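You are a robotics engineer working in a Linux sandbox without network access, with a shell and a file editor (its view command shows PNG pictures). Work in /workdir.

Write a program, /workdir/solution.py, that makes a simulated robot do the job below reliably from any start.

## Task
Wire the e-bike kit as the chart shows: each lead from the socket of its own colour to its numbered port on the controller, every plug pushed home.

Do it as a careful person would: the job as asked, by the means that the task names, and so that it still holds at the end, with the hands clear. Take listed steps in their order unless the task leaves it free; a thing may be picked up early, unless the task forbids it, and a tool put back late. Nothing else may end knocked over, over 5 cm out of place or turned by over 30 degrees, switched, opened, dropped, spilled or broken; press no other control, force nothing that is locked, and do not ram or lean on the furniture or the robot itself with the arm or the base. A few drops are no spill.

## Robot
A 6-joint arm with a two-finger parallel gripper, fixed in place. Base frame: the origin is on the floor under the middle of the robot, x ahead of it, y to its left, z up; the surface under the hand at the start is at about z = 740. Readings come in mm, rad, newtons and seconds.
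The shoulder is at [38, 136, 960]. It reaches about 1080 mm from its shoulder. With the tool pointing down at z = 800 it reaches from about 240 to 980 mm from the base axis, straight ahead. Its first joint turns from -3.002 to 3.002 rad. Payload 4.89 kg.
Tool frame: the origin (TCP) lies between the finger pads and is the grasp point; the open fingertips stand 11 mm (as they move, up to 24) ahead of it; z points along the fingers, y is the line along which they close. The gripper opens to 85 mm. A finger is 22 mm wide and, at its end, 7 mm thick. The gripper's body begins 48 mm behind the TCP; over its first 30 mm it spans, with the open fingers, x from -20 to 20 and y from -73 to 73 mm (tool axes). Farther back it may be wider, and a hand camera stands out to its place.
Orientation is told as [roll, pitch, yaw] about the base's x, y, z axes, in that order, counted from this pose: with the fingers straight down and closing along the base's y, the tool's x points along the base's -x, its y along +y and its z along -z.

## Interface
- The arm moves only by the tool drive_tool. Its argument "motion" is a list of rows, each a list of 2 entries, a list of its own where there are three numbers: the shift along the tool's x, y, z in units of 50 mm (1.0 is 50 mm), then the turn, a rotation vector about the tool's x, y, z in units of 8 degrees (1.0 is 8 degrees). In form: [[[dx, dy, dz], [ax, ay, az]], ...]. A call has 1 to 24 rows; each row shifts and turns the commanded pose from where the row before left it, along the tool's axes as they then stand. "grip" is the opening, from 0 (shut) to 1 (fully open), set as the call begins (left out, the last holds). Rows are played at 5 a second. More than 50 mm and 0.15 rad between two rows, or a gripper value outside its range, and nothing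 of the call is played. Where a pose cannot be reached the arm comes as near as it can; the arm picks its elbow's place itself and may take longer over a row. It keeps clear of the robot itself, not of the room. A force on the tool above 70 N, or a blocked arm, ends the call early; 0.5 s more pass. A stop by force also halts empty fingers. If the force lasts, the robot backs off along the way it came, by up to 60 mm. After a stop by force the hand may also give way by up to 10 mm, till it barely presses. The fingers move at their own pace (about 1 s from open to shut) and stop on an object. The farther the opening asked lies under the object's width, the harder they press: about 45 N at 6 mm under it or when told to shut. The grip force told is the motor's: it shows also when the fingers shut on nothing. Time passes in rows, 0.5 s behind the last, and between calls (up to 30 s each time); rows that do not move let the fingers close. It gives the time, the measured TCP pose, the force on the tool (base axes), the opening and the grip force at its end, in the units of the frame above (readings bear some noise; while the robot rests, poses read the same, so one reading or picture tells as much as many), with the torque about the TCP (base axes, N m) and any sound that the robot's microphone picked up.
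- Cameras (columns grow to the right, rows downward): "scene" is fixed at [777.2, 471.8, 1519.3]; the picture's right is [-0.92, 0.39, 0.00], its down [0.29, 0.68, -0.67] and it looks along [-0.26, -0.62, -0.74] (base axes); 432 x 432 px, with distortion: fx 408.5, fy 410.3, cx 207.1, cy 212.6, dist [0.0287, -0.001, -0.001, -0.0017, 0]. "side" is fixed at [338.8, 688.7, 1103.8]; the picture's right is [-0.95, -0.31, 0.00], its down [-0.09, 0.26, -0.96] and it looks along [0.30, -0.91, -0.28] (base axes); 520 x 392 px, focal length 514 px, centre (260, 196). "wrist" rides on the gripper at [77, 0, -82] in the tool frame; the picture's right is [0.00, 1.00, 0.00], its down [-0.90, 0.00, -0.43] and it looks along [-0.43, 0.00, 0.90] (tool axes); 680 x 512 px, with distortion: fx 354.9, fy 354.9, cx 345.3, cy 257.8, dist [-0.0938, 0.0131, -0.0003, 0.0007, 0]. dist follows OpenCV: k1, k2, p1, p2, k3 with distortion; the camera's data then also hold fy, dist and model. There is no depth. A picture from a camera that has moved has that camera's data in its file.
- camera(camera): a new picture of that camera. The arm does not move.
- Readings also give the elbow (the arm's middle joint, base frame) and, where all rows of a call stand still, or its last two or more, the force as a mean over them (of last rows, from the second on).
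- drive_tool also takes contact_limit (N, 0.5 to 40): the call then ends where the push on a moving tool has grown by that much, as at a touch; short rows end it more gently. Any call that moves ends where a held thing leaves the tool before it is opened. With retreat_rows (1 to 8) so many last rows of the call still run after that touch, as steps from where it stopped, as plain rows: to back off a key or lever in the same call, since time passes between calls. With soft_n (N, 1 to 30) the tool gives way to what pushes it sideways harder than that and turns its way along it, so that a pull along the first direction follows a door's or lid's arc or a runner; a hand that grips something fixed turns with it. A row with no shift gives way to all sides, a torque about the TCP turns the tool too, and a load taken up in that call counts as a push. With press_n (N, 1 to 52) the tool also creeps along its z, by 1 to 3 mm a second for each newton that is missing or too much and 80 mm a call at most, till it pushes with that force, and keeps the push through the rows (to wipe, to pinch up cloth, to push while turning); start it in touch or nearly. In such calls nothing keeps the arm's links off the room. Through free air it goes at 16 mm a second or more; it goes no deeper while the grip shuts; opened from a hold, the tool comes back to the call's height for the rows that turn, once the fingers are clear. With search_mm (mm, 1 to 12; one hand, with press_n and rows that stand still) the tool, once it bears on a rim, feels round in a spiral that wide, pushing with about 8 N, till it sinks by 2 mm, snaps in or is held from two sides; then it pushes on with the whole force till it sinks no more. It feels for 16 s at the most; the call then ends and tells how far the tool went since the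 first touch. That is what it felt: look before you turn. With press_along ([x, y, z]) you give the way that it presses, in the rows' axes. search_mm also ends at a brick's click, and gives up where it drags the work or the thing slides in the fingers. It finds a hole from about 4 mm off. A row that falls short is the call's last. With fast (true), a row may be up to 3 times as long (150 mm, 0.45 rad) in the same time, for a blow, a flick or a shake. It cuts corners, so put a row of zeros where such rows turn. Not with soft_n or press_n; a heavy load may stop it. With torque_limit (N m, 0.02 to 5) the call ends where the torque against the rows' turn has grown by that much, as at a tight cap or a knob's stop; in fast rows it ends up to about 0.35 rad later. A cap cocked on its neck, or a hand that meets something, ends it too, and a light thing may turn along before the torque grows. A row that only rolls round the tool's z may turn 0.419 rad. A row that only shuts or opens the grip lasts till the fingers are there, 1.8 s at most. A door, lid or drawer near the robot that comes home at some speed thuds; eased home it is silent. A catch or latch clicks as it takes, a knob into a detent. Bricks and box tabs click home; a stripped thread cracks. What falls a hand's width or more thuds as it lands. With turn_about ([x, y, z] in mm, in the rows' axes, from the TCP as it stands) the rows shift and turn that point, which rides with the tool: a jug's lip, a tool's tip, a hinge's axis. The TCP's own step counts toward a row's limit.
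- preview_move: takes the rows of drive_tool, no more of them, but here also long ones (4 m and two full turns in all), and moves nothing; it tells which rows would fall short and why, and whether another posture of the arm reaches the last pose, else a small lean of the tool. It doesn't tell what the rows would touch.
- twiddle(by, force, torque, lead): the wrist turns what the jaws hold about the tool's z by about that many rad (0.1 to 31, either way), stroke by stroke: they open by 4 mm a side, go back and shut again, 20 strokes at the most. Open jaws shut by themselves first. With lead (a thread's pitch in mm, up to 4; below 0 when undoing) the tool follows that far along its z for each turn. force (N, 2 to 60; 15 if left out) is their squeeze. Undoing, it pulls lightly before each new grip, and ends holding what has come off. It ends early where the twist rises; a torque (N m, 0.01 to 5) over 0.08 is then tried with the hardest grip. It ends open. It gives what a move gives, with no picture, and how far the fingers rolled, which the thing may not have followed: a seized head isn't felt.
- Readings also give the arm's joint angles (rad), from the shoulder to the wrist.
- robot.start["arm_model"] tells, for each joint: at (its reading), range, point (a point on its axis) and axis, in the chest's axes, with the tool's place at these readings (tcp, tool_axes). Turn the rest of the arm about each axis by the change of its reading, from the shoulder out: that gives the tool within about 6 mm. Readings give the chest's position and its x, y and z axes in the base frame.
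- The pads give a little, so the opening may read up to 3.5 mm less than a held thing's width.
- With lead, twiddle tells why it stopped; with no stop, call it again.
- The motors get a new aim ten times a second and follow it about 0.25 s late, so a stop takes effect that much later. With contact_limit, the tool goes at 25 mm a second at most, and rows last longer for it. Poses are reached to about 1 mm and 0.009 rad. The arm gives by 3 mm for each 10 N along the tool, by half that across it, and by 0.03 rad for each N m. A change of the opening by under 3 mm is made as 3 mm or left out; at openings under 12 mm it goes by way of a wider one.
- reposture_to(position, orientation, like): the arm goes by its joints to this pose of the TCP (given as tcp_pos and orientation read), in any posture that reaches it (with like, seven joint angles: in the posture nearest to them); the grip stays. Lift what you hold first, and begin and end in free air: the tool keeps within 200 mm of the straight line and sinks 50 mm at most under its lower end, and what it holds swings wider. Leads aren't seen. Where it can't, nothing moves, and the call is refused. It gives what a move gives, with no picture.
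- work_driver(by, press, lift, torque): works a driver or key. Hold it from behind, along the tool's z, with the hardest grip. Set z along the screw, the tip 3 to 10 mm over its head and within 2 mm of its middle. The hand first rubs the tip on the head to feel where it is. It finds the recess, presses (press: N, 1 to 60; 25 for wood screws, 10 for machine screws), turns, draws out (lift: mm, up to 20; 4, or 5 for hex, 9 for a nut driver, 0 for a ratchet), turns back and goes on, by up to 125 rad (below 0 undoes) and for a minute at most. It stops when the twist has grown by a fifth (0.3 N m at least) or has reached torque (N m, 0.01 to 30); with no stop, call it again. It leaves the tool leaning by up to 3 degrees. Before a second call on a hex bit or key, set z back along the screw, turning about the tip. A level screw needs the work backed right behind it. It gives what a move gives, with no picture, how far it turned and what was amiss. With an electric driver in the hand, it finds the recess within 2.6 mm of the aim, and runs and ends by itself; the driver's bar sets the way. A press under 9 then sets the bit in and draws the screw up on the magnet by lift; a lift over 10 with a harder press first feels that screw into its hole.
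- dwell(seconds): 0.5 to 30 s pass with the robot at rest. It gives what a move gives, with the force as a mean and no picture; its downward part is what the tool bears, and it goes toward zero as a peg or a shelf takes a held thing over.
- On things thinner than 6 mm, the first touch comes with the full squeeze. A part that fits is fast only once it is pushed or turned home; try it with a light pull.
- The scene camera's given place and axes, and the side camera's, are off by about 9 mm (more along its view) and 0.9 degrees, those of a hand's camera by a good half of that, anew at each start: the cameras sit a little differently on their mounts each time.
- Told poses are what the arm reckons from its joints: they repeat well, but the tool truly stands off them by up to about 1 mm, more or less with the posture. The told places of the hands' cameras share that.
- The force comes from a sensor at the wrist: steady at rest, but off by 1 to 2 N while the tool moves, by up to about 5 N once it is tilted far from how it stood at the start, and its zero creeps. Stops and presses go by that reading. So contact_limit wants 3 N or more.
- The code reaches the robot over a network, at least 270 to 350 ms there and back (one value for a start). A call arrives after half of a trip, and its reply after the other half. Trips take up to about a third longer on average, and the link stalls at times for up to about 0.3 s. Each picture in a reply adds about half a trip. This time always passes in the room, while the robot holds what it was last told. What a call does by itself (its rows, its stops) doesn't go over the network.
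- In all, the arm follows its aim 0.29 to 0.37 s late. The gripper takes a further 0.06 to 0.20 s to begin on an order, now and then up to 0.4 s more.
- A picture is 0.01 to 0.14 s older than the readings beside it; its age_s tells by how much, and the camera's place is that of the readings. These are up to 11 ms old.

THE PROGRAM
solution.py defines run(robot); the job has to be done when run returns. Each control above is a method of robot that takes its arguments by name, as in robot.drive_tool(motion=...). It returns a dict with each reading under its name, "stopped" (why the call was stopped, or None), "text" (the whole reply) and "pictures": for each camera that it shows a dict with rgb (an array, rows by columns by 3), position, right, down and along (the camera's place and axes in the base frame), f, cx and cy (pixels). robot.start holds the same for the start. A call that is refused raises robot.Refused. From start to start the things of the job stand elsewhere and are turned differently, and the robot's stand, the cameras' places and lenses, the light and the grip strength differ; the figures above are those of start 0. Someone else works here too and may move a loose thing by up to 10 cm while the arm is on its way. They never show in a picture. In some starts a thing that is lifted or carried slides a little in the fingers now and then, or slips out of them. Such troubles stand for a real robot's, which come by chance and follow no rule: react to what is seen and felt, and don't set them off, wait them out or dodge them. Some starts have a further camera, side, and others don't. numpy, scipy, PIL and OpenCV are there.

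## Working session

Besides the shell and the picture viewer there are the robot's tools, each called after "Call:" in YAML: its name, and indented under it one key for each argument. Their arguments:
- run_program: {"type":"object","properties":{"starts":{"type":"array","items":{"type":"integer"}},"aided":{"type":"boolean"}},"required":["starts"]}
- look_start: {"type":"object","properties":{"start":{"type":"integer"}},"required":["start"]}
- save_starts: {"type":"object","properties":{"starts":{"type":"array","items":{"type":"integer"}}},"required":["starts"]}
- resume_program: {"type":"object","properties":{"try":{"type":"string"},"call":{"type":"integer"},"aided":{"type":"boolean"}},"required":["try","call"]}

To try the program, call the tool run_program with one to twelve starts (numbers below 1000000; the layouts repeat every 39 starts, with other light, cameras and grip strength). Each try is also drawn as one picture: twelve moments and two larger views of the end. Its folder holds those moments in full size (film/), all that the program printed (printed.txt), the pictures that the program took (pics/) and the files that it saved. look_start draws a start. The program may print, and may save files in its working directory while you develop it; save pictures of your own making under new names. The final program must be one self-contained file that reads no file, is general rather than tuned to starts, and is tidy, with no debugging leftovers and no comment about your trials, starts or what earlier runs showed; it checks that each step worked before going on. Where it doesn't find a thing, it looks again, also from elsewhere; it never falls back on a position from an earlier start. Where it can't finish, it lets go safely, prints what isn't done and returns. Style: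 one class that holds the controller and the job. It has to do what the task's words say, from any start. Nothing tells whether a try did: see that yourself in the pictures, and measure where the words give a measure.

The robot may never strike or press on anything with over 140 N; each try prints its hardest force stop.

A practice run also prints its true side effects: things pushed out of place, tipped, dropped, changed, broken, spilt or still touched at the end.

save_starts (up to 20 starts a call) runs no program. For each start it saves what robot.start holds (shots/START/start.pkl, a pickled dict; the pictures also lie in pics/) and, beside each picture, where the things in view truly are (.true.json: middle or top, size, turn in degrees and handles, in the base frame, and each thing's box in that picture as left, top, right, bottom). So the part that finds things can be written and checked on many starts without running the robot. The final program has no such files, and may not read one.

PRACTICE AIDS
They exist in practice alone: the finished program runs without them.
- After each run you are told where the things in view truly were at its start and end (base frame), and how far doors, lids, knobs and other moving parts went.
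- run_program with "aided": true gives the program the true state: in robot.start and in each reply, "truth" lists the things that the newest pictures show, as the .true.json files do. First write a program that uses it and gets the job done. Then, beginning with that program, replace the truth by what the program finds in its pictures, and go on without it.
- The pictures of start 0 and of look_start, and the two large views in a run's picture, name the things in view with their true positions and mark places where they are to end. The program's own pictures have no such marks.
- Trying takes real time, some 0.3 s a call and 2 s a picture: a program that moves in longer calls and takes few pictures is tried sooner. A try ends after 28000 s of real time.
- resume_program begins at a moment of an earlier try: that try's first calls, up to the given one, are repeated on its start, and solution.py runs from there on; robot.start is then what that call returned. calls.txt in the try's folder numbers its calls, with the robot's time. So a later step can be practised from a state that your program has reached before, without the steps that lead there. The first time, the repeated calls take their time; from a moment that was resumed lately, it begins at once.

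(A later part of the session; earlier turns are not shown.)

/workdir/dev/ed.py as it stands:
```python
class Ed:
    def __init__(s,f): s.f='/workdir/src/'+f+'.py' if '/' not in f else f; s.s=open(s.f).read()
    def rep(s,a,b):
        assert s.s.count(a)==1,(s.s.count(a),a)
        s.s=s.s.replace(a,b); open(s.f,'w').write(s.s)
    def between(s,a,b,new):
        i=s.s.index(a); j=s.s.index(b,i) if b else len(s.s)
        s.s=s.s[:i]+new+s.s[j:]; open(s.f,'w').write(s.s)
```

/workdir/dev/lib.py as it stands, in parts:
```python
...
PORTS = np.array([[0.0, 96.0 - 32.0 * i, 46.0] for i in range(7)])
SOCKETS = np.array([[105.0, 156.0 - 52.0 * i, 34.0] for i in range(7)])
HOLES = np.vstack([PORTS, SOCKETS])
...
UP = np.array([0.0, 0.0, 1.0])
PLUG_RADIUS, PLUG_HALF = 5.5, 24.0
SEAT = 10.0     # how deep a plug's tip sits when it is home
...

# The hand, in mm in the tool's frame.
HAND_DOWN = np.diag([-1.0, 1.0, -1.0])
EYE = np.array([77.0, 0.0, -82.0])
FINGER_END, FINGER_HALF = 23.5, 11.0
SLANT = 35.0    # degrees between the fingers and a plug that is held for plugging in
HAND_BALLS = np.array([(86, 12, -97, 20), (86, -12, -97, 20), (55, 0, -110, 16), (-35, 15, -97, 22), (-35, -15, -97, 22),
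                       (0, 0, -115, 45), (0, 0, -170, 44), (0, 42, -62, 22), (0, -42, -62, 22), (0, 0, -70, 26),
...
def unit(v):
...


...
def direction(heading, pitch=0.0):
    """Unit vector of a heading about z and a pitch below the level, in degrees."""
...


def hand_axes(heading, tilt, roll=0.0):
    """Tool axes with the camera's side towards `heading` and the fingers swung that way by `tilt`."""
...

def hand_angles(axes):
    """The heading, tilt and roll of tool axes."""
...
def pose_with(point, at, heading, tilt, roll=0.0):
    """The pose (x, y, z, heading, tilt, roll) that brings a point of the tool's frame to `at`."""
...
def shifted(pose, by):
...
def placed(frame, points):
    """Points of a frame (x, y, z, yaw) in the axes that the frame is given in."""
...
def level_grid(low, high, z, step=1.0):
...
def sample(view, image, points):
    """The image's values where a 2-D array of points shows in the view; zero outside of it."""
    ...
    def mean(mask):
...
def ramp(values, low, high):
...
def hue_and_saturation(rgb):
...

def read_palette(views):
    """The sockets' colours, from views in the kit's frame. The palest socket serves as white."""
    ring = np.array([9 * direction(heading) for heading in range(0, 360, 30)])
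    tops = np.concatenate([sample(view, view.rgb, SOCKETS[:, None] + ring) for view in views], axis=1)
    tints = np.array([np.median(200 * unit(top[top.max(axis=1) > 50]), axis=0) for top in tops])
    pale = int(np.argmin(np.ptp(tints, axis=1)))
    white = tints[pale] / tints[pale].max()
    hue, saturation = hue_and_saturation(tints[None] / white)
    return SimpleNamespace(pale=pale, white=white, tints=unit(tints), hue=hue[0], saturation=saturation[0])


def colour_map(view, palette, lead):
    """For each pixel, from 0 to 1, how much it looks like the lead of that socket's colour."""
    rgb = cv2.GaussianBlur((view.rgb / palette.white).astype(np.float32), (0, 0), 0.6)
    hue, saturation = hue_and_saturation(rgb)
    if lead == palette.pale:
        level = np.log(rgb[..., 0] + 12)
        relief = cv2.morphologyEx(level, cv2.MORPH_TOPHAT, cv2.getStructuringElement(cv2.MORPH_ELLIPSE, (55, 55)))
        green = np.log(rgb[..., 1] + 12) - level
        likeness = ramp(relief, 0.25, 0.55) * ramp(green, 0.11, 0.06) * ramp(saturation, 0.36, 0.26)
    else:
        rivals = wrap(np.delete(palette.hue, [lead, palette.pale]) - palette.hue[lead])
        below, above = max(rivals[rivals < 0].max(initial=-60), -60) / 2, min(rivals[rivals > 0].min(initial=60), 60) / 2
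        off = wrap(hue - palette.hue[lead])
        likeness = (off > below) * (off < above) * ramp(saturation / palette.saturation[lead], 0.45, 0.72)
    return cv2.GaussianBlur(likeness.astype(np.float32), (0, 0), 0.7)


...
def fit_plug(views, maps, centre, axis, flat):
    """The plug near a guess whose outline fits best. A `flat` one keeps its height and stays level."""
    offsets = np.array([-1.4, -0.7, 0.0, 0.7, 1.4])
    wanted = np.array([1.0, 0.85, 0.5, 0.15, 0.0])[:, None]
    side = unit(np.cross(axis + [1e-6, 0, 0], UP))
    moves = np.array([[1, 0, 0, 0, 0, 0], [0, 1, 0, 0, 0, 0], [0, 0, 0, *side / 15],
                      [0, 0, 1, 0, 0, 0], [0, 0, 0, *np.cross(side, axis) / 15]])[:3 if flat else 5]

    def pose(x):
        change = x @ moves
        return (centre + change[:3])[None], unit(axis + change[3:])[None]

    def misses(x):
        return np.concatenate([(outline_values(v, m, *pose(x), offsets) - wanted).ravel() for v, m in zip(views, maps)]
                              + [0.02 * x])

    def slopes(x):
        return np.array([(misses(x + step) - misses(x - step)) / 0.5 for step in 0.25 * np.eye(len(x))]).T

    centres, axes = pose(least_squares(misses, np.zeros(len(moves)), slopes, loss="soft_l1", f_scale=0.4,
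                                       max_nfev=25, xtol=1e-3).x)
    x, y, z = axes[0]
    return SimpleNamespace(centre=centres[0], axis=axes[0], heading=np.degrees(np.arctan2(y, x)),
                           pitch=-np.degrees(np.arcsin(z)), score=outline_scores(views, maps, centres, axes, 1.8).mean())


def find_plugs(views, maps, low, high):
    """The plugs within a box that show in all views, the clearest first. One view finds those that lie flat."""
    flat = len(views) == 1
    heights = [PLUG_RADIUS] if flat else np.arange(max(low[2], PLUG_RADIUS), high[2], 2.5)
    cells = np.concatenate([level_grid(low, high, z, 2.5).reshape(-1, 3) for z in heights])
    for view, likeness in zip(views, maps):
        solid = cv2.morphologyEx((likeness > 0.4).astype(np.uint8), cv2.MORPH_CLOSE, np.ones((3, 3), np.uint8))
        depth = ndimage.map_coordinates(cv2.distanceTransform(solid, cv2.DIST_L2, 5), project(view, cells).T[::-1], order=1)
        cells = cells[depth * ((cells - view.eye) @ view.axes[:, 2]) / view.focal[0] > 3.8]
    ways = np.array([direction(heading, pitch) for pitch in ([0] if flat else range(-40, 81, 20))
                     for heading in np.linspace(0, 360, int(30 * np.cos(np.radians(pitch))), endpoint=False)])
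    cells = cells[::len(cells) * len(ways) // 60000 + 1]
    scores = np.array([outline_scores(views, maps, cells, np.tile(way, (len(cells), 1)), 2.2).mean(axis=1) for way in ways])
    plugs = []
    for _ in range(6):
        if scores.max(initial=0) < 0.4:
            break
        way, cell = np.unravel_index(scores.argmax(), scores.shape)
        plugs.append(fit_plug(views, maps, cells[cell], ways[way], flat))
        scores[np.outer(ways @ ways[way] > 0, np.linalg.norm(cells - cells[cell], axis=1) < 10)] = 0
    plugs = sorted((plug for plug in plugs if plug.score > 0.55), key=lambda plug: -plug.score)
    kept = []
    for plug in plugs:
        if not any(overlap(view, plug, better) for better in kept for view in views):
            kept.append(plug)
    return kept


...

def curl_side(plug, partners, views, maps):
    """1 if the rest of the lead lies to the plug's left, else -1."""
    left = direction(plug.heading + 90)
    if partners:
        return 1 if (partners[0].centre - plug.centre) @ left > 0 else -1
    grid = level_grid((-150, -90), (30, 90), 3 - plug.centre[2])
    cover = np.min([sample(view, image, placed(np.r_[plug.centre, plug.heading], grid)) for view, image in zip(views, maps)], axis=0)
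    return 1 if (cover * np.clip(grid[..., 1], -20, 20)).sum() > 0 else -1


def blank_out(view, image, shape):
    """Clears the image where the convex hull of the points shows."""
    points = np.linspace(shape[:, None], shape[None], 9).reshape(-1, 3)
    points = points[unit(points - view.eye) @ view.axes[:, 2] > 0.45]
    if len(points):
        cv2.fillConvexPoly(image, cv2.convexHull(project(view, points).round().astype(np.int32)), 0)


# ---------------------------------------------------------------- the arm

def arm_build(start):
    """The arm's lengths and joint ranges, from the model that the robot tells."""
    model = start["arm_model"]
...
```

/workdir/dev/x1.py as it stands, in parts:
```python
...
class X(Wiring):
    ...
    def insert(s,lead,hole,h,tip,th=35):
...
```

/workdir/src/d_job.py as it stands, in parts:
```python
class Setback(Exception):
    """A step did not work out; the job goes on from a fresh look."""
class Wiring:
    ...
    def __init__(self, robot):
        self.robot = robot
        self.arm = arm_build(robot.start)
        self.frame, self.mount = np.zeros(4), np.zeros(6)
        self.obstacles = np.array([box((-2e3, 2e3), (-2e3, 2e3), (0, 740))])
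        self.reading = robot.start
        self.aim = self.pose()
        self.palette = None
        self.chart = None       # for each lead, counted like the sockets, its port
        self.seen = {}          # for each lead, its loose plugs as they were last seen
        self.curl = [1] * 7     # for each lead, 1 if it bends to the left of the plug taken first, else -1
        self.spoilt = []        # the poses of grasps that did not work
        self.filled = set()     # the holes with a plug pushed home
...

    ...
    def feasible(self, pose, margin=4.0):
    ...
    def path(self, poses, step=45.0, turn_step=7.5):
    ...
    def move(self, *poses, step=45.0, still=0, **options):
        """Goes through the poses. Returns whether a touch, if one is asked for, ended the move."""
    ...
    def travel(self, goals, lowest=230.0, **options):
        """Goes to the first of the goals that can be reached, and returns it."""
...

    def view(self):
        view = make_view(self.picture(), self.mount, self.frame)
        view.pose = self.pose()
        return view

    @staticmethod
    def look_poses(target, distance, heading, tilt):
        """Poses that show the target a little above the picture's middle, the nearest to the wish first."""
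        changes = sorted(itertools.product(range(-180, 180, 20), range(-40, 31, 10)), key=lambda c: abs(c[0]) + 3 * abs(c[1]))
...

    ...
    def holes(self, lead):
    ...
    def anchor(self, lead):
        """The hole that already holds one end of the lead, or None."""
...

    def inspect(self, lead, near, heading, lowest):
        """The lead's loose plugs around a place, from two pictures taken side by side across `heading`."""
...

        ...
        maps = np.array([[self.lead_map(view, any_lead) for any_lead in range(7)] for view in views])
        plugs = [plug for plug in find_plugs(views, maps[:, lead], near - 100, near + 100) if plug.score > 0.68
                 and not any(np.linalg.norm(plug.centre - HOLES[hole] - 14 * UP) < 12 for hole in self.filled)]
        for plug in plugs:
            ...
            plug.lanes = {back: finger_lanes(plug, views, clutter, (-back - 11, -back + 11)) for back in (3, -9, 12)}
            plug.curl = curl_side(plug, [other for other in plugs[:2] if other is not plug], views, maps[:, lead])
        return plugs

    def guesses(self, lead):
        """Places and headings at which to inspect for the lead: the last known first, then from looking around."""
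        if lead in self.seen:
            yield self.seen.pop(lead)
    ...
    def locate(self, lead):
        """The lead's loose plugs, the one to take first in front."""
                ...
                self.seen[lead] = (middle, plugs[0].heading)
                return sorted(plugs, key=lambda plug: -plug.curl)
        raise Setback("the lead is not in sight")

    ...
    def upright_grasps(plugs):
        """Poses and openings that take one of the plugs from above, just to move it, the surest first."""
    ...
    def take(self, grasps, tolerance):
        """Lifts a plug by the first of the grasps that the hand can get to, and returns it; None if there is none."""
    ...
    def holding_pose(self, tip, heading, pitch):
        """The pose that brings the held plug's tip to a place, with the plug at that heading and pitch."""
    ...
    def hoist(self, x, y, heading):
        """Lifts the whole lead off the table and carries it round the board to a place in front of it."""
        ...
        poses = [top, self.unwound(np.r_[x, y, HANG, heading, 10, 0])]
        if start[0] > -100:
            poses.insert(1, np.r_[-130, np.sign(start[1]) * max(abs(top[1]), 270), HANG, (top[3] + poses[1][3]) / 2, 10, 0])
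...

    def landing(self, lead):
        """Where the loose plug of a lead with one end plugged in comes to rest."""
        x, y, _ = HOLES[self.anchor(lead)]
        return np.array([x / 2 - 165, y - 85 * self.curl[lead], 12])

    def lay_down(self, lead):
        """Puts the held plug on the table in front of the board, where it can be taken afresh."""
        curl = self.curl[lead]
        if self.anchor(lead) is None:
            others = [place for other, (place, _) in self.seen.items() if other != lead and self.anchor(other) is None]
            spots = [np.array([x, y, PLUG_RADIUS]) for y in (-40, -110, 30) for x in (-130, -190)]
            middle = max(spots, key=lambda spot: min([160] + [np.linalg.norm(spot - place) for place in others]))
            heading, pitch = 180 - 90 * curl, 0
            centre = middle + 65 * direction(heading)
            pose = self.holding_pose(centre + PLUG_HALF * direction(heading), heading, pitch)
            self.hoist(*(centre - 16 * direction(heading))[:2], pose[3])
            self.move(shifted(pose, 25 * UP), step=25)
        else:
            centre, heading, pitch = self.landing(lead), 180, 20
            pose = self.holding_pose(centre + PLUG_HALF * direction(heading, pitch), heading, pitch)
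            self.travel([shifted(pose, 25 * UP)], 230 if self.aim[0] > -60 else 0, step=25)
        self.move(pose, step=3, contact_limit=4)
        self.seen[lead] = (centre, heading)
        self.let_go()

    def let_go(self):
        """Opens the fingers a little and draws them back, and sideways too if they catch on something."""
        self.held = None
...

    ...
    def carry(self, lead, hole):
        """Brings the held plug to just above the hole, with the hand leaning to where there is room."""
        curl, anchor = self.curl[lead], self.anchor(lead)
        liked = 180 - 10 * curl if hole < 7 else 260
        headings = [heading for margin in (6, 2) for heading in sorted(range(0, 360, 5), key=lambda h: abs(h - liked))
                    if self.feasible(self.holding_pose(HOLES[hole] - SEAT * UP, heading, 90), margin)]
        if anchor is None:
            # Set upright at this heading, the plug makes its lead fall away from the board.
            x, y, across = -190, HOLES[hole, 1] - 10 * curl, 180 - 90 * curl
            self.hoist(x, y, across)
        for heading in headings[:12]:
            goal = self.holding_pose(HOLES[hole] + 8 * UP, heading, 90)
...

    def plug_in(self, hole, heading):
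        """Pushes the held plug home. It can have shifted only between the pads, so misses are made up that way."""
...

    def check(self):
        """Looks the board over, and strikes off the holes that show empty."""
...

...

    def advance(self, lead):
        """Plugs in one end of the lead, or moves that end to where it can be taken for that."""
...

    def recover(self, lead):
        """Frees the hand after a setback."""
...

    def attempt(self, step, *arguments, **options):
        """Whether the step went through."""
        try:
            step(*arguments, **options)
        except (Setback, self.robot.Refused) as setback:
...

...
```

```bash
cd /workdir && python3 - <<'E'
import sys; sys.path.insert(0,'dev')
from ed import Ed
e=Ed('b_see')
e.between('def read_palette','def colour_map','''def greenness(rgb):
    return np.log((rgb[..., 1] + 12) / (rgb[..., 0] + 12))


def typical_colour(views, points):
    """The median colour of the points in all views, leaving out overexposed ones where that is possible."""
    colours = np.concatenate([sample(view, view.rgb, points).reshape(-1, 3) for view in views])
    colours = colours[colours.max(axis=1) > 40]
    sound = colours[colours.max(axis=1) < 248]
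    return np.median(200 * unit(sound if len(sound) > 5 else colours), axis=0)


def read_palette(views):
    """The colours of the sockets and the table, from views in the kit's frame. The palest socket serves as white."""
    ring = np.array([[9 * direction(heading) for heading in range(0, 360, 30)]])
    tints = np.array([typical_colour(views, socket + ring) for socket in SOCKETS])
    pale = int(np.argmin(np.ptp(tints, axis=1)))
    white = tints[pale] / tints[pale].max()
    hue, saturation = hue_and_saturation(tints[None] / white)
    table = greenness(typical_colour(views, level_grid((-200, -110), (-70, 110), 0, 5)) / white)
    return SimpleNamespace(pale=pale, white=white, tints=unit(tints), hue=hue[0], saturation=saturation[0], table=table)


''')
e.rep('''        green = np.log(rgb[..., 1] + 12) - level
        likeness = ramp(relief, 0.25, 0.55) * ramp(green, 0.11, 0.06) * ramp(saturation, 0.36, 0.26)
''','''        likeness = ramp(relief, 0.25, 0.55) * ramp(palette.table - greenness(rgb), 0.035, 0.08) * ramp(saturation, 0.36, 0.26)
''')
e.rep('''        plugs.append(fit_plug(views, maps, cells[cell], ways[way], flat))
''','''        plug = fit_plug(views, maps, cells[cell], ways[way], flat)
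        if not flat and plug.centre[2] < 8 + leeway / 5 and abs(plug.pitch) < leeway:
            ray = np.mean([view.eye for view in views], axis=0) - plug.centre
            plug = fit_plug(views, maps, plug.centre + ray / ray[2] * (PLUG_RADIUS - plug.centre[2]), direction(plug.heading), True)
        plugs.append(plug)
''')
e.rep('''def find_plugs(views, maps, low, high):
    """The plugs within a box that show in all views, the clearest first. One view finds those that lie flat."""''','''def find_plugs(views, maps, low, high, leeway=0):
    """The plugs within a box that show in all views, the clearest first.

    One view finds only those that lie flat. With more, plugs on the table count as flat within `leeway` degrees.
    """''')
e.rep("axis=axes[0], heading=","axis=axes[0], flat=flat, heading=")
e.between('def curl_side','def blank_out','''def curl_side(plug, partners, views, maps):
    """1 if the rest of the lead lies to the plug's left, else -1."""
    if partners:
        return 1 if (partners[0].centre - plug.centre) @ direction(plug.heading + 90) > 0 else -1
    grid = level_grid((-150, -110), (30, 110), 3 - plug.centre[2])
    points = placed(np.r_[plug.centre, plug.heading], grid)
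    cover = np.max([sample(view, image, points) for view, image in zip(views, maps)], axis=0)
    return 1 if (cover * grid[..., 1]).sum() > 0 else -1


def crossings(views, maps, lead, near):
    """For each lead, over how many square mm it hides the given one. `maps` has each view's colour maps."""
    grid = level_grid(near - 190, near + 190, 3)
    plans = np.max([[sample(view, image, grid) for image in images] for view, images in zip(views, maps)], axis=0)
    solid, gaps = plans > 0.55, np.zeros(grid.shape[:2], bool)
    for reach, heading in itertools.product((5, 8, 12), range(0, 180, 12)):
        step = np.round(reach * direction(heading)[:2]).astype(int)
        gaps |= np.roll(solid[lead], step, (0, 1)) & np.roll(solid[lead], -step, (0, 1))
    return (solid & gaps & (plans[lead] < 0.3)).sum(axis=(1, 2))


''')
e=Ed('d_job')
e.rep('''        plugs = [plug for plug in find_plugs(views, maps[:, lead], near - 100, near + 100) if plug.score > 0.68
''','''        plugs = find_plugs(views, maps[:, lead], near - 140, near + [140, 140, 100], 15 if self.anchor(lead) is None else 5)
        plugs = [plug for plug in plugs if plug.score > 0.68
''')
e.rep('''views, maps[:, lead])
        return plugs
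''','''views, maps[:, lead])
        if plugs:
            self.covers = [other for other, area in enumerate(crossings(views, maps, lead, plugs[0].centre))
                           if area > 20 and self.anchor(other) is None and self.anchor(lead) is None]
        return plugs
''')
e.rep('''        self.spoilt = [] ''','''        self.covers = []        # the loose leads that lie on the one inspected last
        self.parked = set()     # the leads that were put aside for that reason
        self.spoilt = [] ''')
e.rep('''                return sorted(plugs, key=lambda plug: -plug.curl)
''','''                return sorted(plugs, key=lambda plug: (not self.falls_well(lead, plug), -plug.curl))
''')
e.rep('''    def inspect(self''','''    def falls_well(self, lead, plug):
        """Whether, with this plug in its port, the controller's edge would hold the lead's other end out for taking."""
        return self.anchor(lead) is not None or abs(PORTS[self.chart[lead], 1] - FALL * plug.curl) < 115

    def inspect(self''')
e.between('    @staticmethod\n    def slanted_grasps','    @staticmethod\n    def upright','''    def push_headings(self, hole, held, liked):
        """The headings at which the hand has room to push a plug so held into the hole, the best first."""
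        for margin, heading in itertools.product((6, 2), sorted(range(0, 360, 5), key=lambda h: abs(h - liked))):
            if self.feasible(pose_with(held.tip, HOLES[hole] - SEAT * UP, heading, -held.angle), margin):
                yield heading

    @staticmethod
    def liked_heading(hole, curl):
        """The hand leans over the table at a port, and over the empty sockets at a socket."""
        return 180 - 10 * curl if hole < 7 else 260

    @staticmethod
    def hold_of(centre, axis, pose):
        """How a plug sits in fingers that close on it at this pose."""
        axes = hand_axes(*pose[3:]) * [1, 0, 1]
        axis = unit(axis @ axes)
        return SimpleNamespace(tip=(centre - pose[:3]) @ axes + PLUG_HALF * axis, angle=np.degrees(np.arctan2(axis[0], axis[2])))

    def slanted_grasps(self, plugs, hole):
        """Poses and openings that take one of the plugs from behind, so that the hand can push it into the hole."""
        choices = itertools.product((35, 43, 50), (0, -12, 12, -24, 24), (0, -25, 25, -50, 50, -90, 90), range(len(plugs)))
        for slant, skew, spin, rank in sorted(choices, key=lambda choice: np.abs(choice) @ [1, 0.9, 0.6, 12]):
            plug = plugs[rank]
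            if plug.lanes[3].max() > 10 or abs(spin) > 1.3 * max(plug.pitch, 0):
                continue
            swing = Rotation.from_rotvec(spin * plug.axis, degrees=True).as_matrix()
            up = swing @ direction(plug.heading, plug.pitch - 90)
            spot = plug.centre - 3 * plug.axis
            depth = min(9.0, spot[2] / max(up[2], 0.1))
            angles = hand_angles(swing @ hand_axes(plug.heading + skew, 90 - slant - plug.pitch))
            pose = pose_with([-FINGER_HALF, 0, FINGER_END], spot - depth * up, *angles)
            liked = self.liked_heading(hole, plug.curl)
            if self.feasible(pose):
                heading = next(self.push_headings(hole, self.hold_of(plug.centre, plug.axis, pose), liked), np.inf)
                if abs(heading - liked) < (360 if slant == 35 else 25):
                    yield plug, pose, 19 + abs(skew) / 3

''')
e.rep('''        pose = self.pose()
        axes = hand_axes(*pose[3:])
        x, _, z = plug.axis @ axes
        centre = (plug.centre + (plug.flat and high < 1.5) * high * UP - pose[:3]) @ axes * [1, 0, 1]
        self.held = SimpleNamespace(tip=centre + PLUG_HALF * unit(np.array([x, 0, z])), angle=np.degrees(np.arctan2(x, z)))
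''','''        self.held = self.hold_of(plug.centre + (plug.flat and high < 1.5) * high * UP, plug.axis, self.pose())
''')
e.rep("if start[0] > -100:","if start[0] > -100 and abs(start[1]) > 170 and abs(y - start[1]) > 150:")
e.between('    def landing(','    def let_go','''    def landing(self, lead):
        """Where the loose plug of a lead with one end plugged in comes to rest."""
        x, y, _ = HOLES[self.anchor(lead)]
        return np.array([x / 4 - 135, y - FALL * self.curl[lead], 12])

    def lay_down(self, lead, spots=WORK_SPOTS):
        """Puts the held plug on the table, where it can be taken afresh; a whole lead on the freest of the spots."""
        if self.anchor(lead) is None:
            others = [(place - 70 * direction(heading))[:2] for other, (place, heading) in self.seen.items()
                      if other != lead and self.anchor(other) is None]
            spot = max(spots, key=lambda spot: min([170] + [np.linalg.norm(place - spot) for place in others]))
            heading = 180 - 90 * self.curl[lead]
            centre = np.r_[spot, PLUG_RADIUS] + 65 * direction(heading)
            pose = self.holding_pose(centre + PLUG_HALF * direction(heading), heading, 0)
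            self.hoist(*(centre - 16 * direction(heading))[:2], pose[3])
            self.move(shifted(pose, 25 * UP), step=25)
        else:
            centre, heading = self.landing(lead), 180
            pose = self.holding_pose(centre + PLUG_HALF * direction(heading, 23), heading, 23)
            self.travel([shifted(pose, 25 * UP)], 240 if self.aim[0] > -60 else 0, step=25)
        self.move(pose, step=3, contact_limit=4)
        self.seen[lead] = (centre, heading)
        self.let_go()

''')
e.rep('''"""Opens the fingers a little and draws them back, and sideways too if they catch on something."""''','''"""Opens the fingers a little and draws them back, stopping if they catch on something."""''')
e.between('''        liked = 180 - 10 * curl if hole < 7 else 260
        headings''','''        if anchor is None:
            # Set''','')
e.rep("x, y, across = -190,","x, y, across = -160,")
e.rep("for heading in headings[:12]:","for heading in itertools.islice(self.push_headings(hole, self.held, self.liked_heading(hole, curl)), 12):")
e.between('    def plug_in','    def check','''    def press(self, rim, force, step):
        """Sinks the held plug under its pose on the hole's rim till it bears that force; returns how deep it got."""
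        self.move(shifted(rim, -30 * UP), step=step, contact_limit=force)
        return rim[2] - self.pose()[2]

    def plug_in(self, hole, heading):
        """Feels for the hole, along the line on which the plug can shift between the pads, and pushes the plug home."""
        rim = self.holding_pose(HOLES[hole], heading, 90)
        surface = -0.3
        for offset in (0, -3, 3, 0, -6, 6):
            spot = shifted(rim, offset * direction(heading))
            self.aim = self.pose()
            self.move(np.r_[self.aim[:2], spot[2] + 5, spot[3:]], shifted(spot, 4 * UP), step=5, still=2)
            self.aim = self.pose()
            depth = self.press(spot, 7, step=1)
            surface = min(surface, depth)
            if depth < surface + 2:
                continue
            if offset:
                # A plug that is off has mostly swung in the fingers; with its tip in the hole, this rights it.
                spot = shifted(spot, -0.6 * offset * direction(heading))
                self.move(np.r_[spot[:2], self.aim[2] - 2, spot[3:]], step=1)
            for force in (20, 26):
                if "snap" not in self.reading["text"]:
                    self.press(spot, force, step=1.6)
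            if "snap" in self.reading["text"]:
                self.filled.add(hole)
                return
        raise Setback("the plug did not go in")

''')
e.between('    def advance','    def recover','''    def move_lead(self, lead, plugs, spots):
        plug = self.take(self.upright_grasps(plugs), tolerance=6)
        if not plug:
            raise Setback("the plug is out of reach")
        if self.anchor(lead) is None:
            self.curl[lead] = plug.curl
        self.lay_down(lead, spots)

    def advance(self, lead):
        """Plugs in one end of the lead, or makes it ready for that: uncovers it, or lays it where it can be taken."""
        hole = next(hole for hole in self.holes(lead) if hole not in self.filled)
        plugs = self.locate(lead)
        for other in set(self.covers) - self.parked:
            self.parked.add(other)
            self.seen.setdefault(other, self.seen[lead])
            self.move_lead(other, self.locate(other), PARK_SPOTS * [1, np.sign(plugs[0].centre[1])])
            return
        plug = self.take(self.slanted_grasps([plug for plug in plugs if self.falls_well(lead, plug)], hole), tolerance=2)
        if not plug:
            self.move_lead(lead, plugs, WORK_SPOTS)
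            return
        if self.anchor(lead) is None:
            self.curl[lead] = plug.curl
        self.plug_in(hole, self.carry(lead, hole))
        self.seen[lead] = (self.landing(lead), 180)
        self.let_go()

''')
e.rep('''    def attempt(self, step, *arguments, **options):
        """Whether the step went through."""
        try:
            step(''','''    def attempt(self, action, *arguments, **options):
        """Whether the action went through."""
        try:
            action(''')
e=Ed('a_geo')
e.rep("SLANT = 35.0    # degrees between the fingers and a plug that is held for plugging in\n","")
e.rep("\n\n# The hand, in","""
FALL = 75.0     # how far to the side of its port a lead's loose end comes down
WORK_SPOTS = np.array([(-120, -60), (-120, -130), (-120, 10)])      # on the table in front of the board
PARK_SPOTS = np.array([(-150, 360), (-40, 360), (70, 360)])         # beside it, on either side

# The hand, in""")
E
grep -n "self.held\b" src/d_job.py | head -20
```

```text
25:        self.held = None        # the held plug's tip and its axis's angle from z towards x, in the tool's frame
343:        self.held = self.hold_of(plug.centre + (plug.flat and high < 1.5) * high * UP, plug.axis, self.pose())
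350:        side = np.sign(self.held.angle)
351:        return pose_with(self.held.tip, tip, heading + 90 - 90 * side, side * (90 - pitch) - self.held.angle)
390:        self.held = None
403:        for heading in itertools.islice(self.push_headings(hole, self.held, self.liked_heading(hole, curl)), 12):
486:        if self.held and self.reading["opening"] > 7:
```

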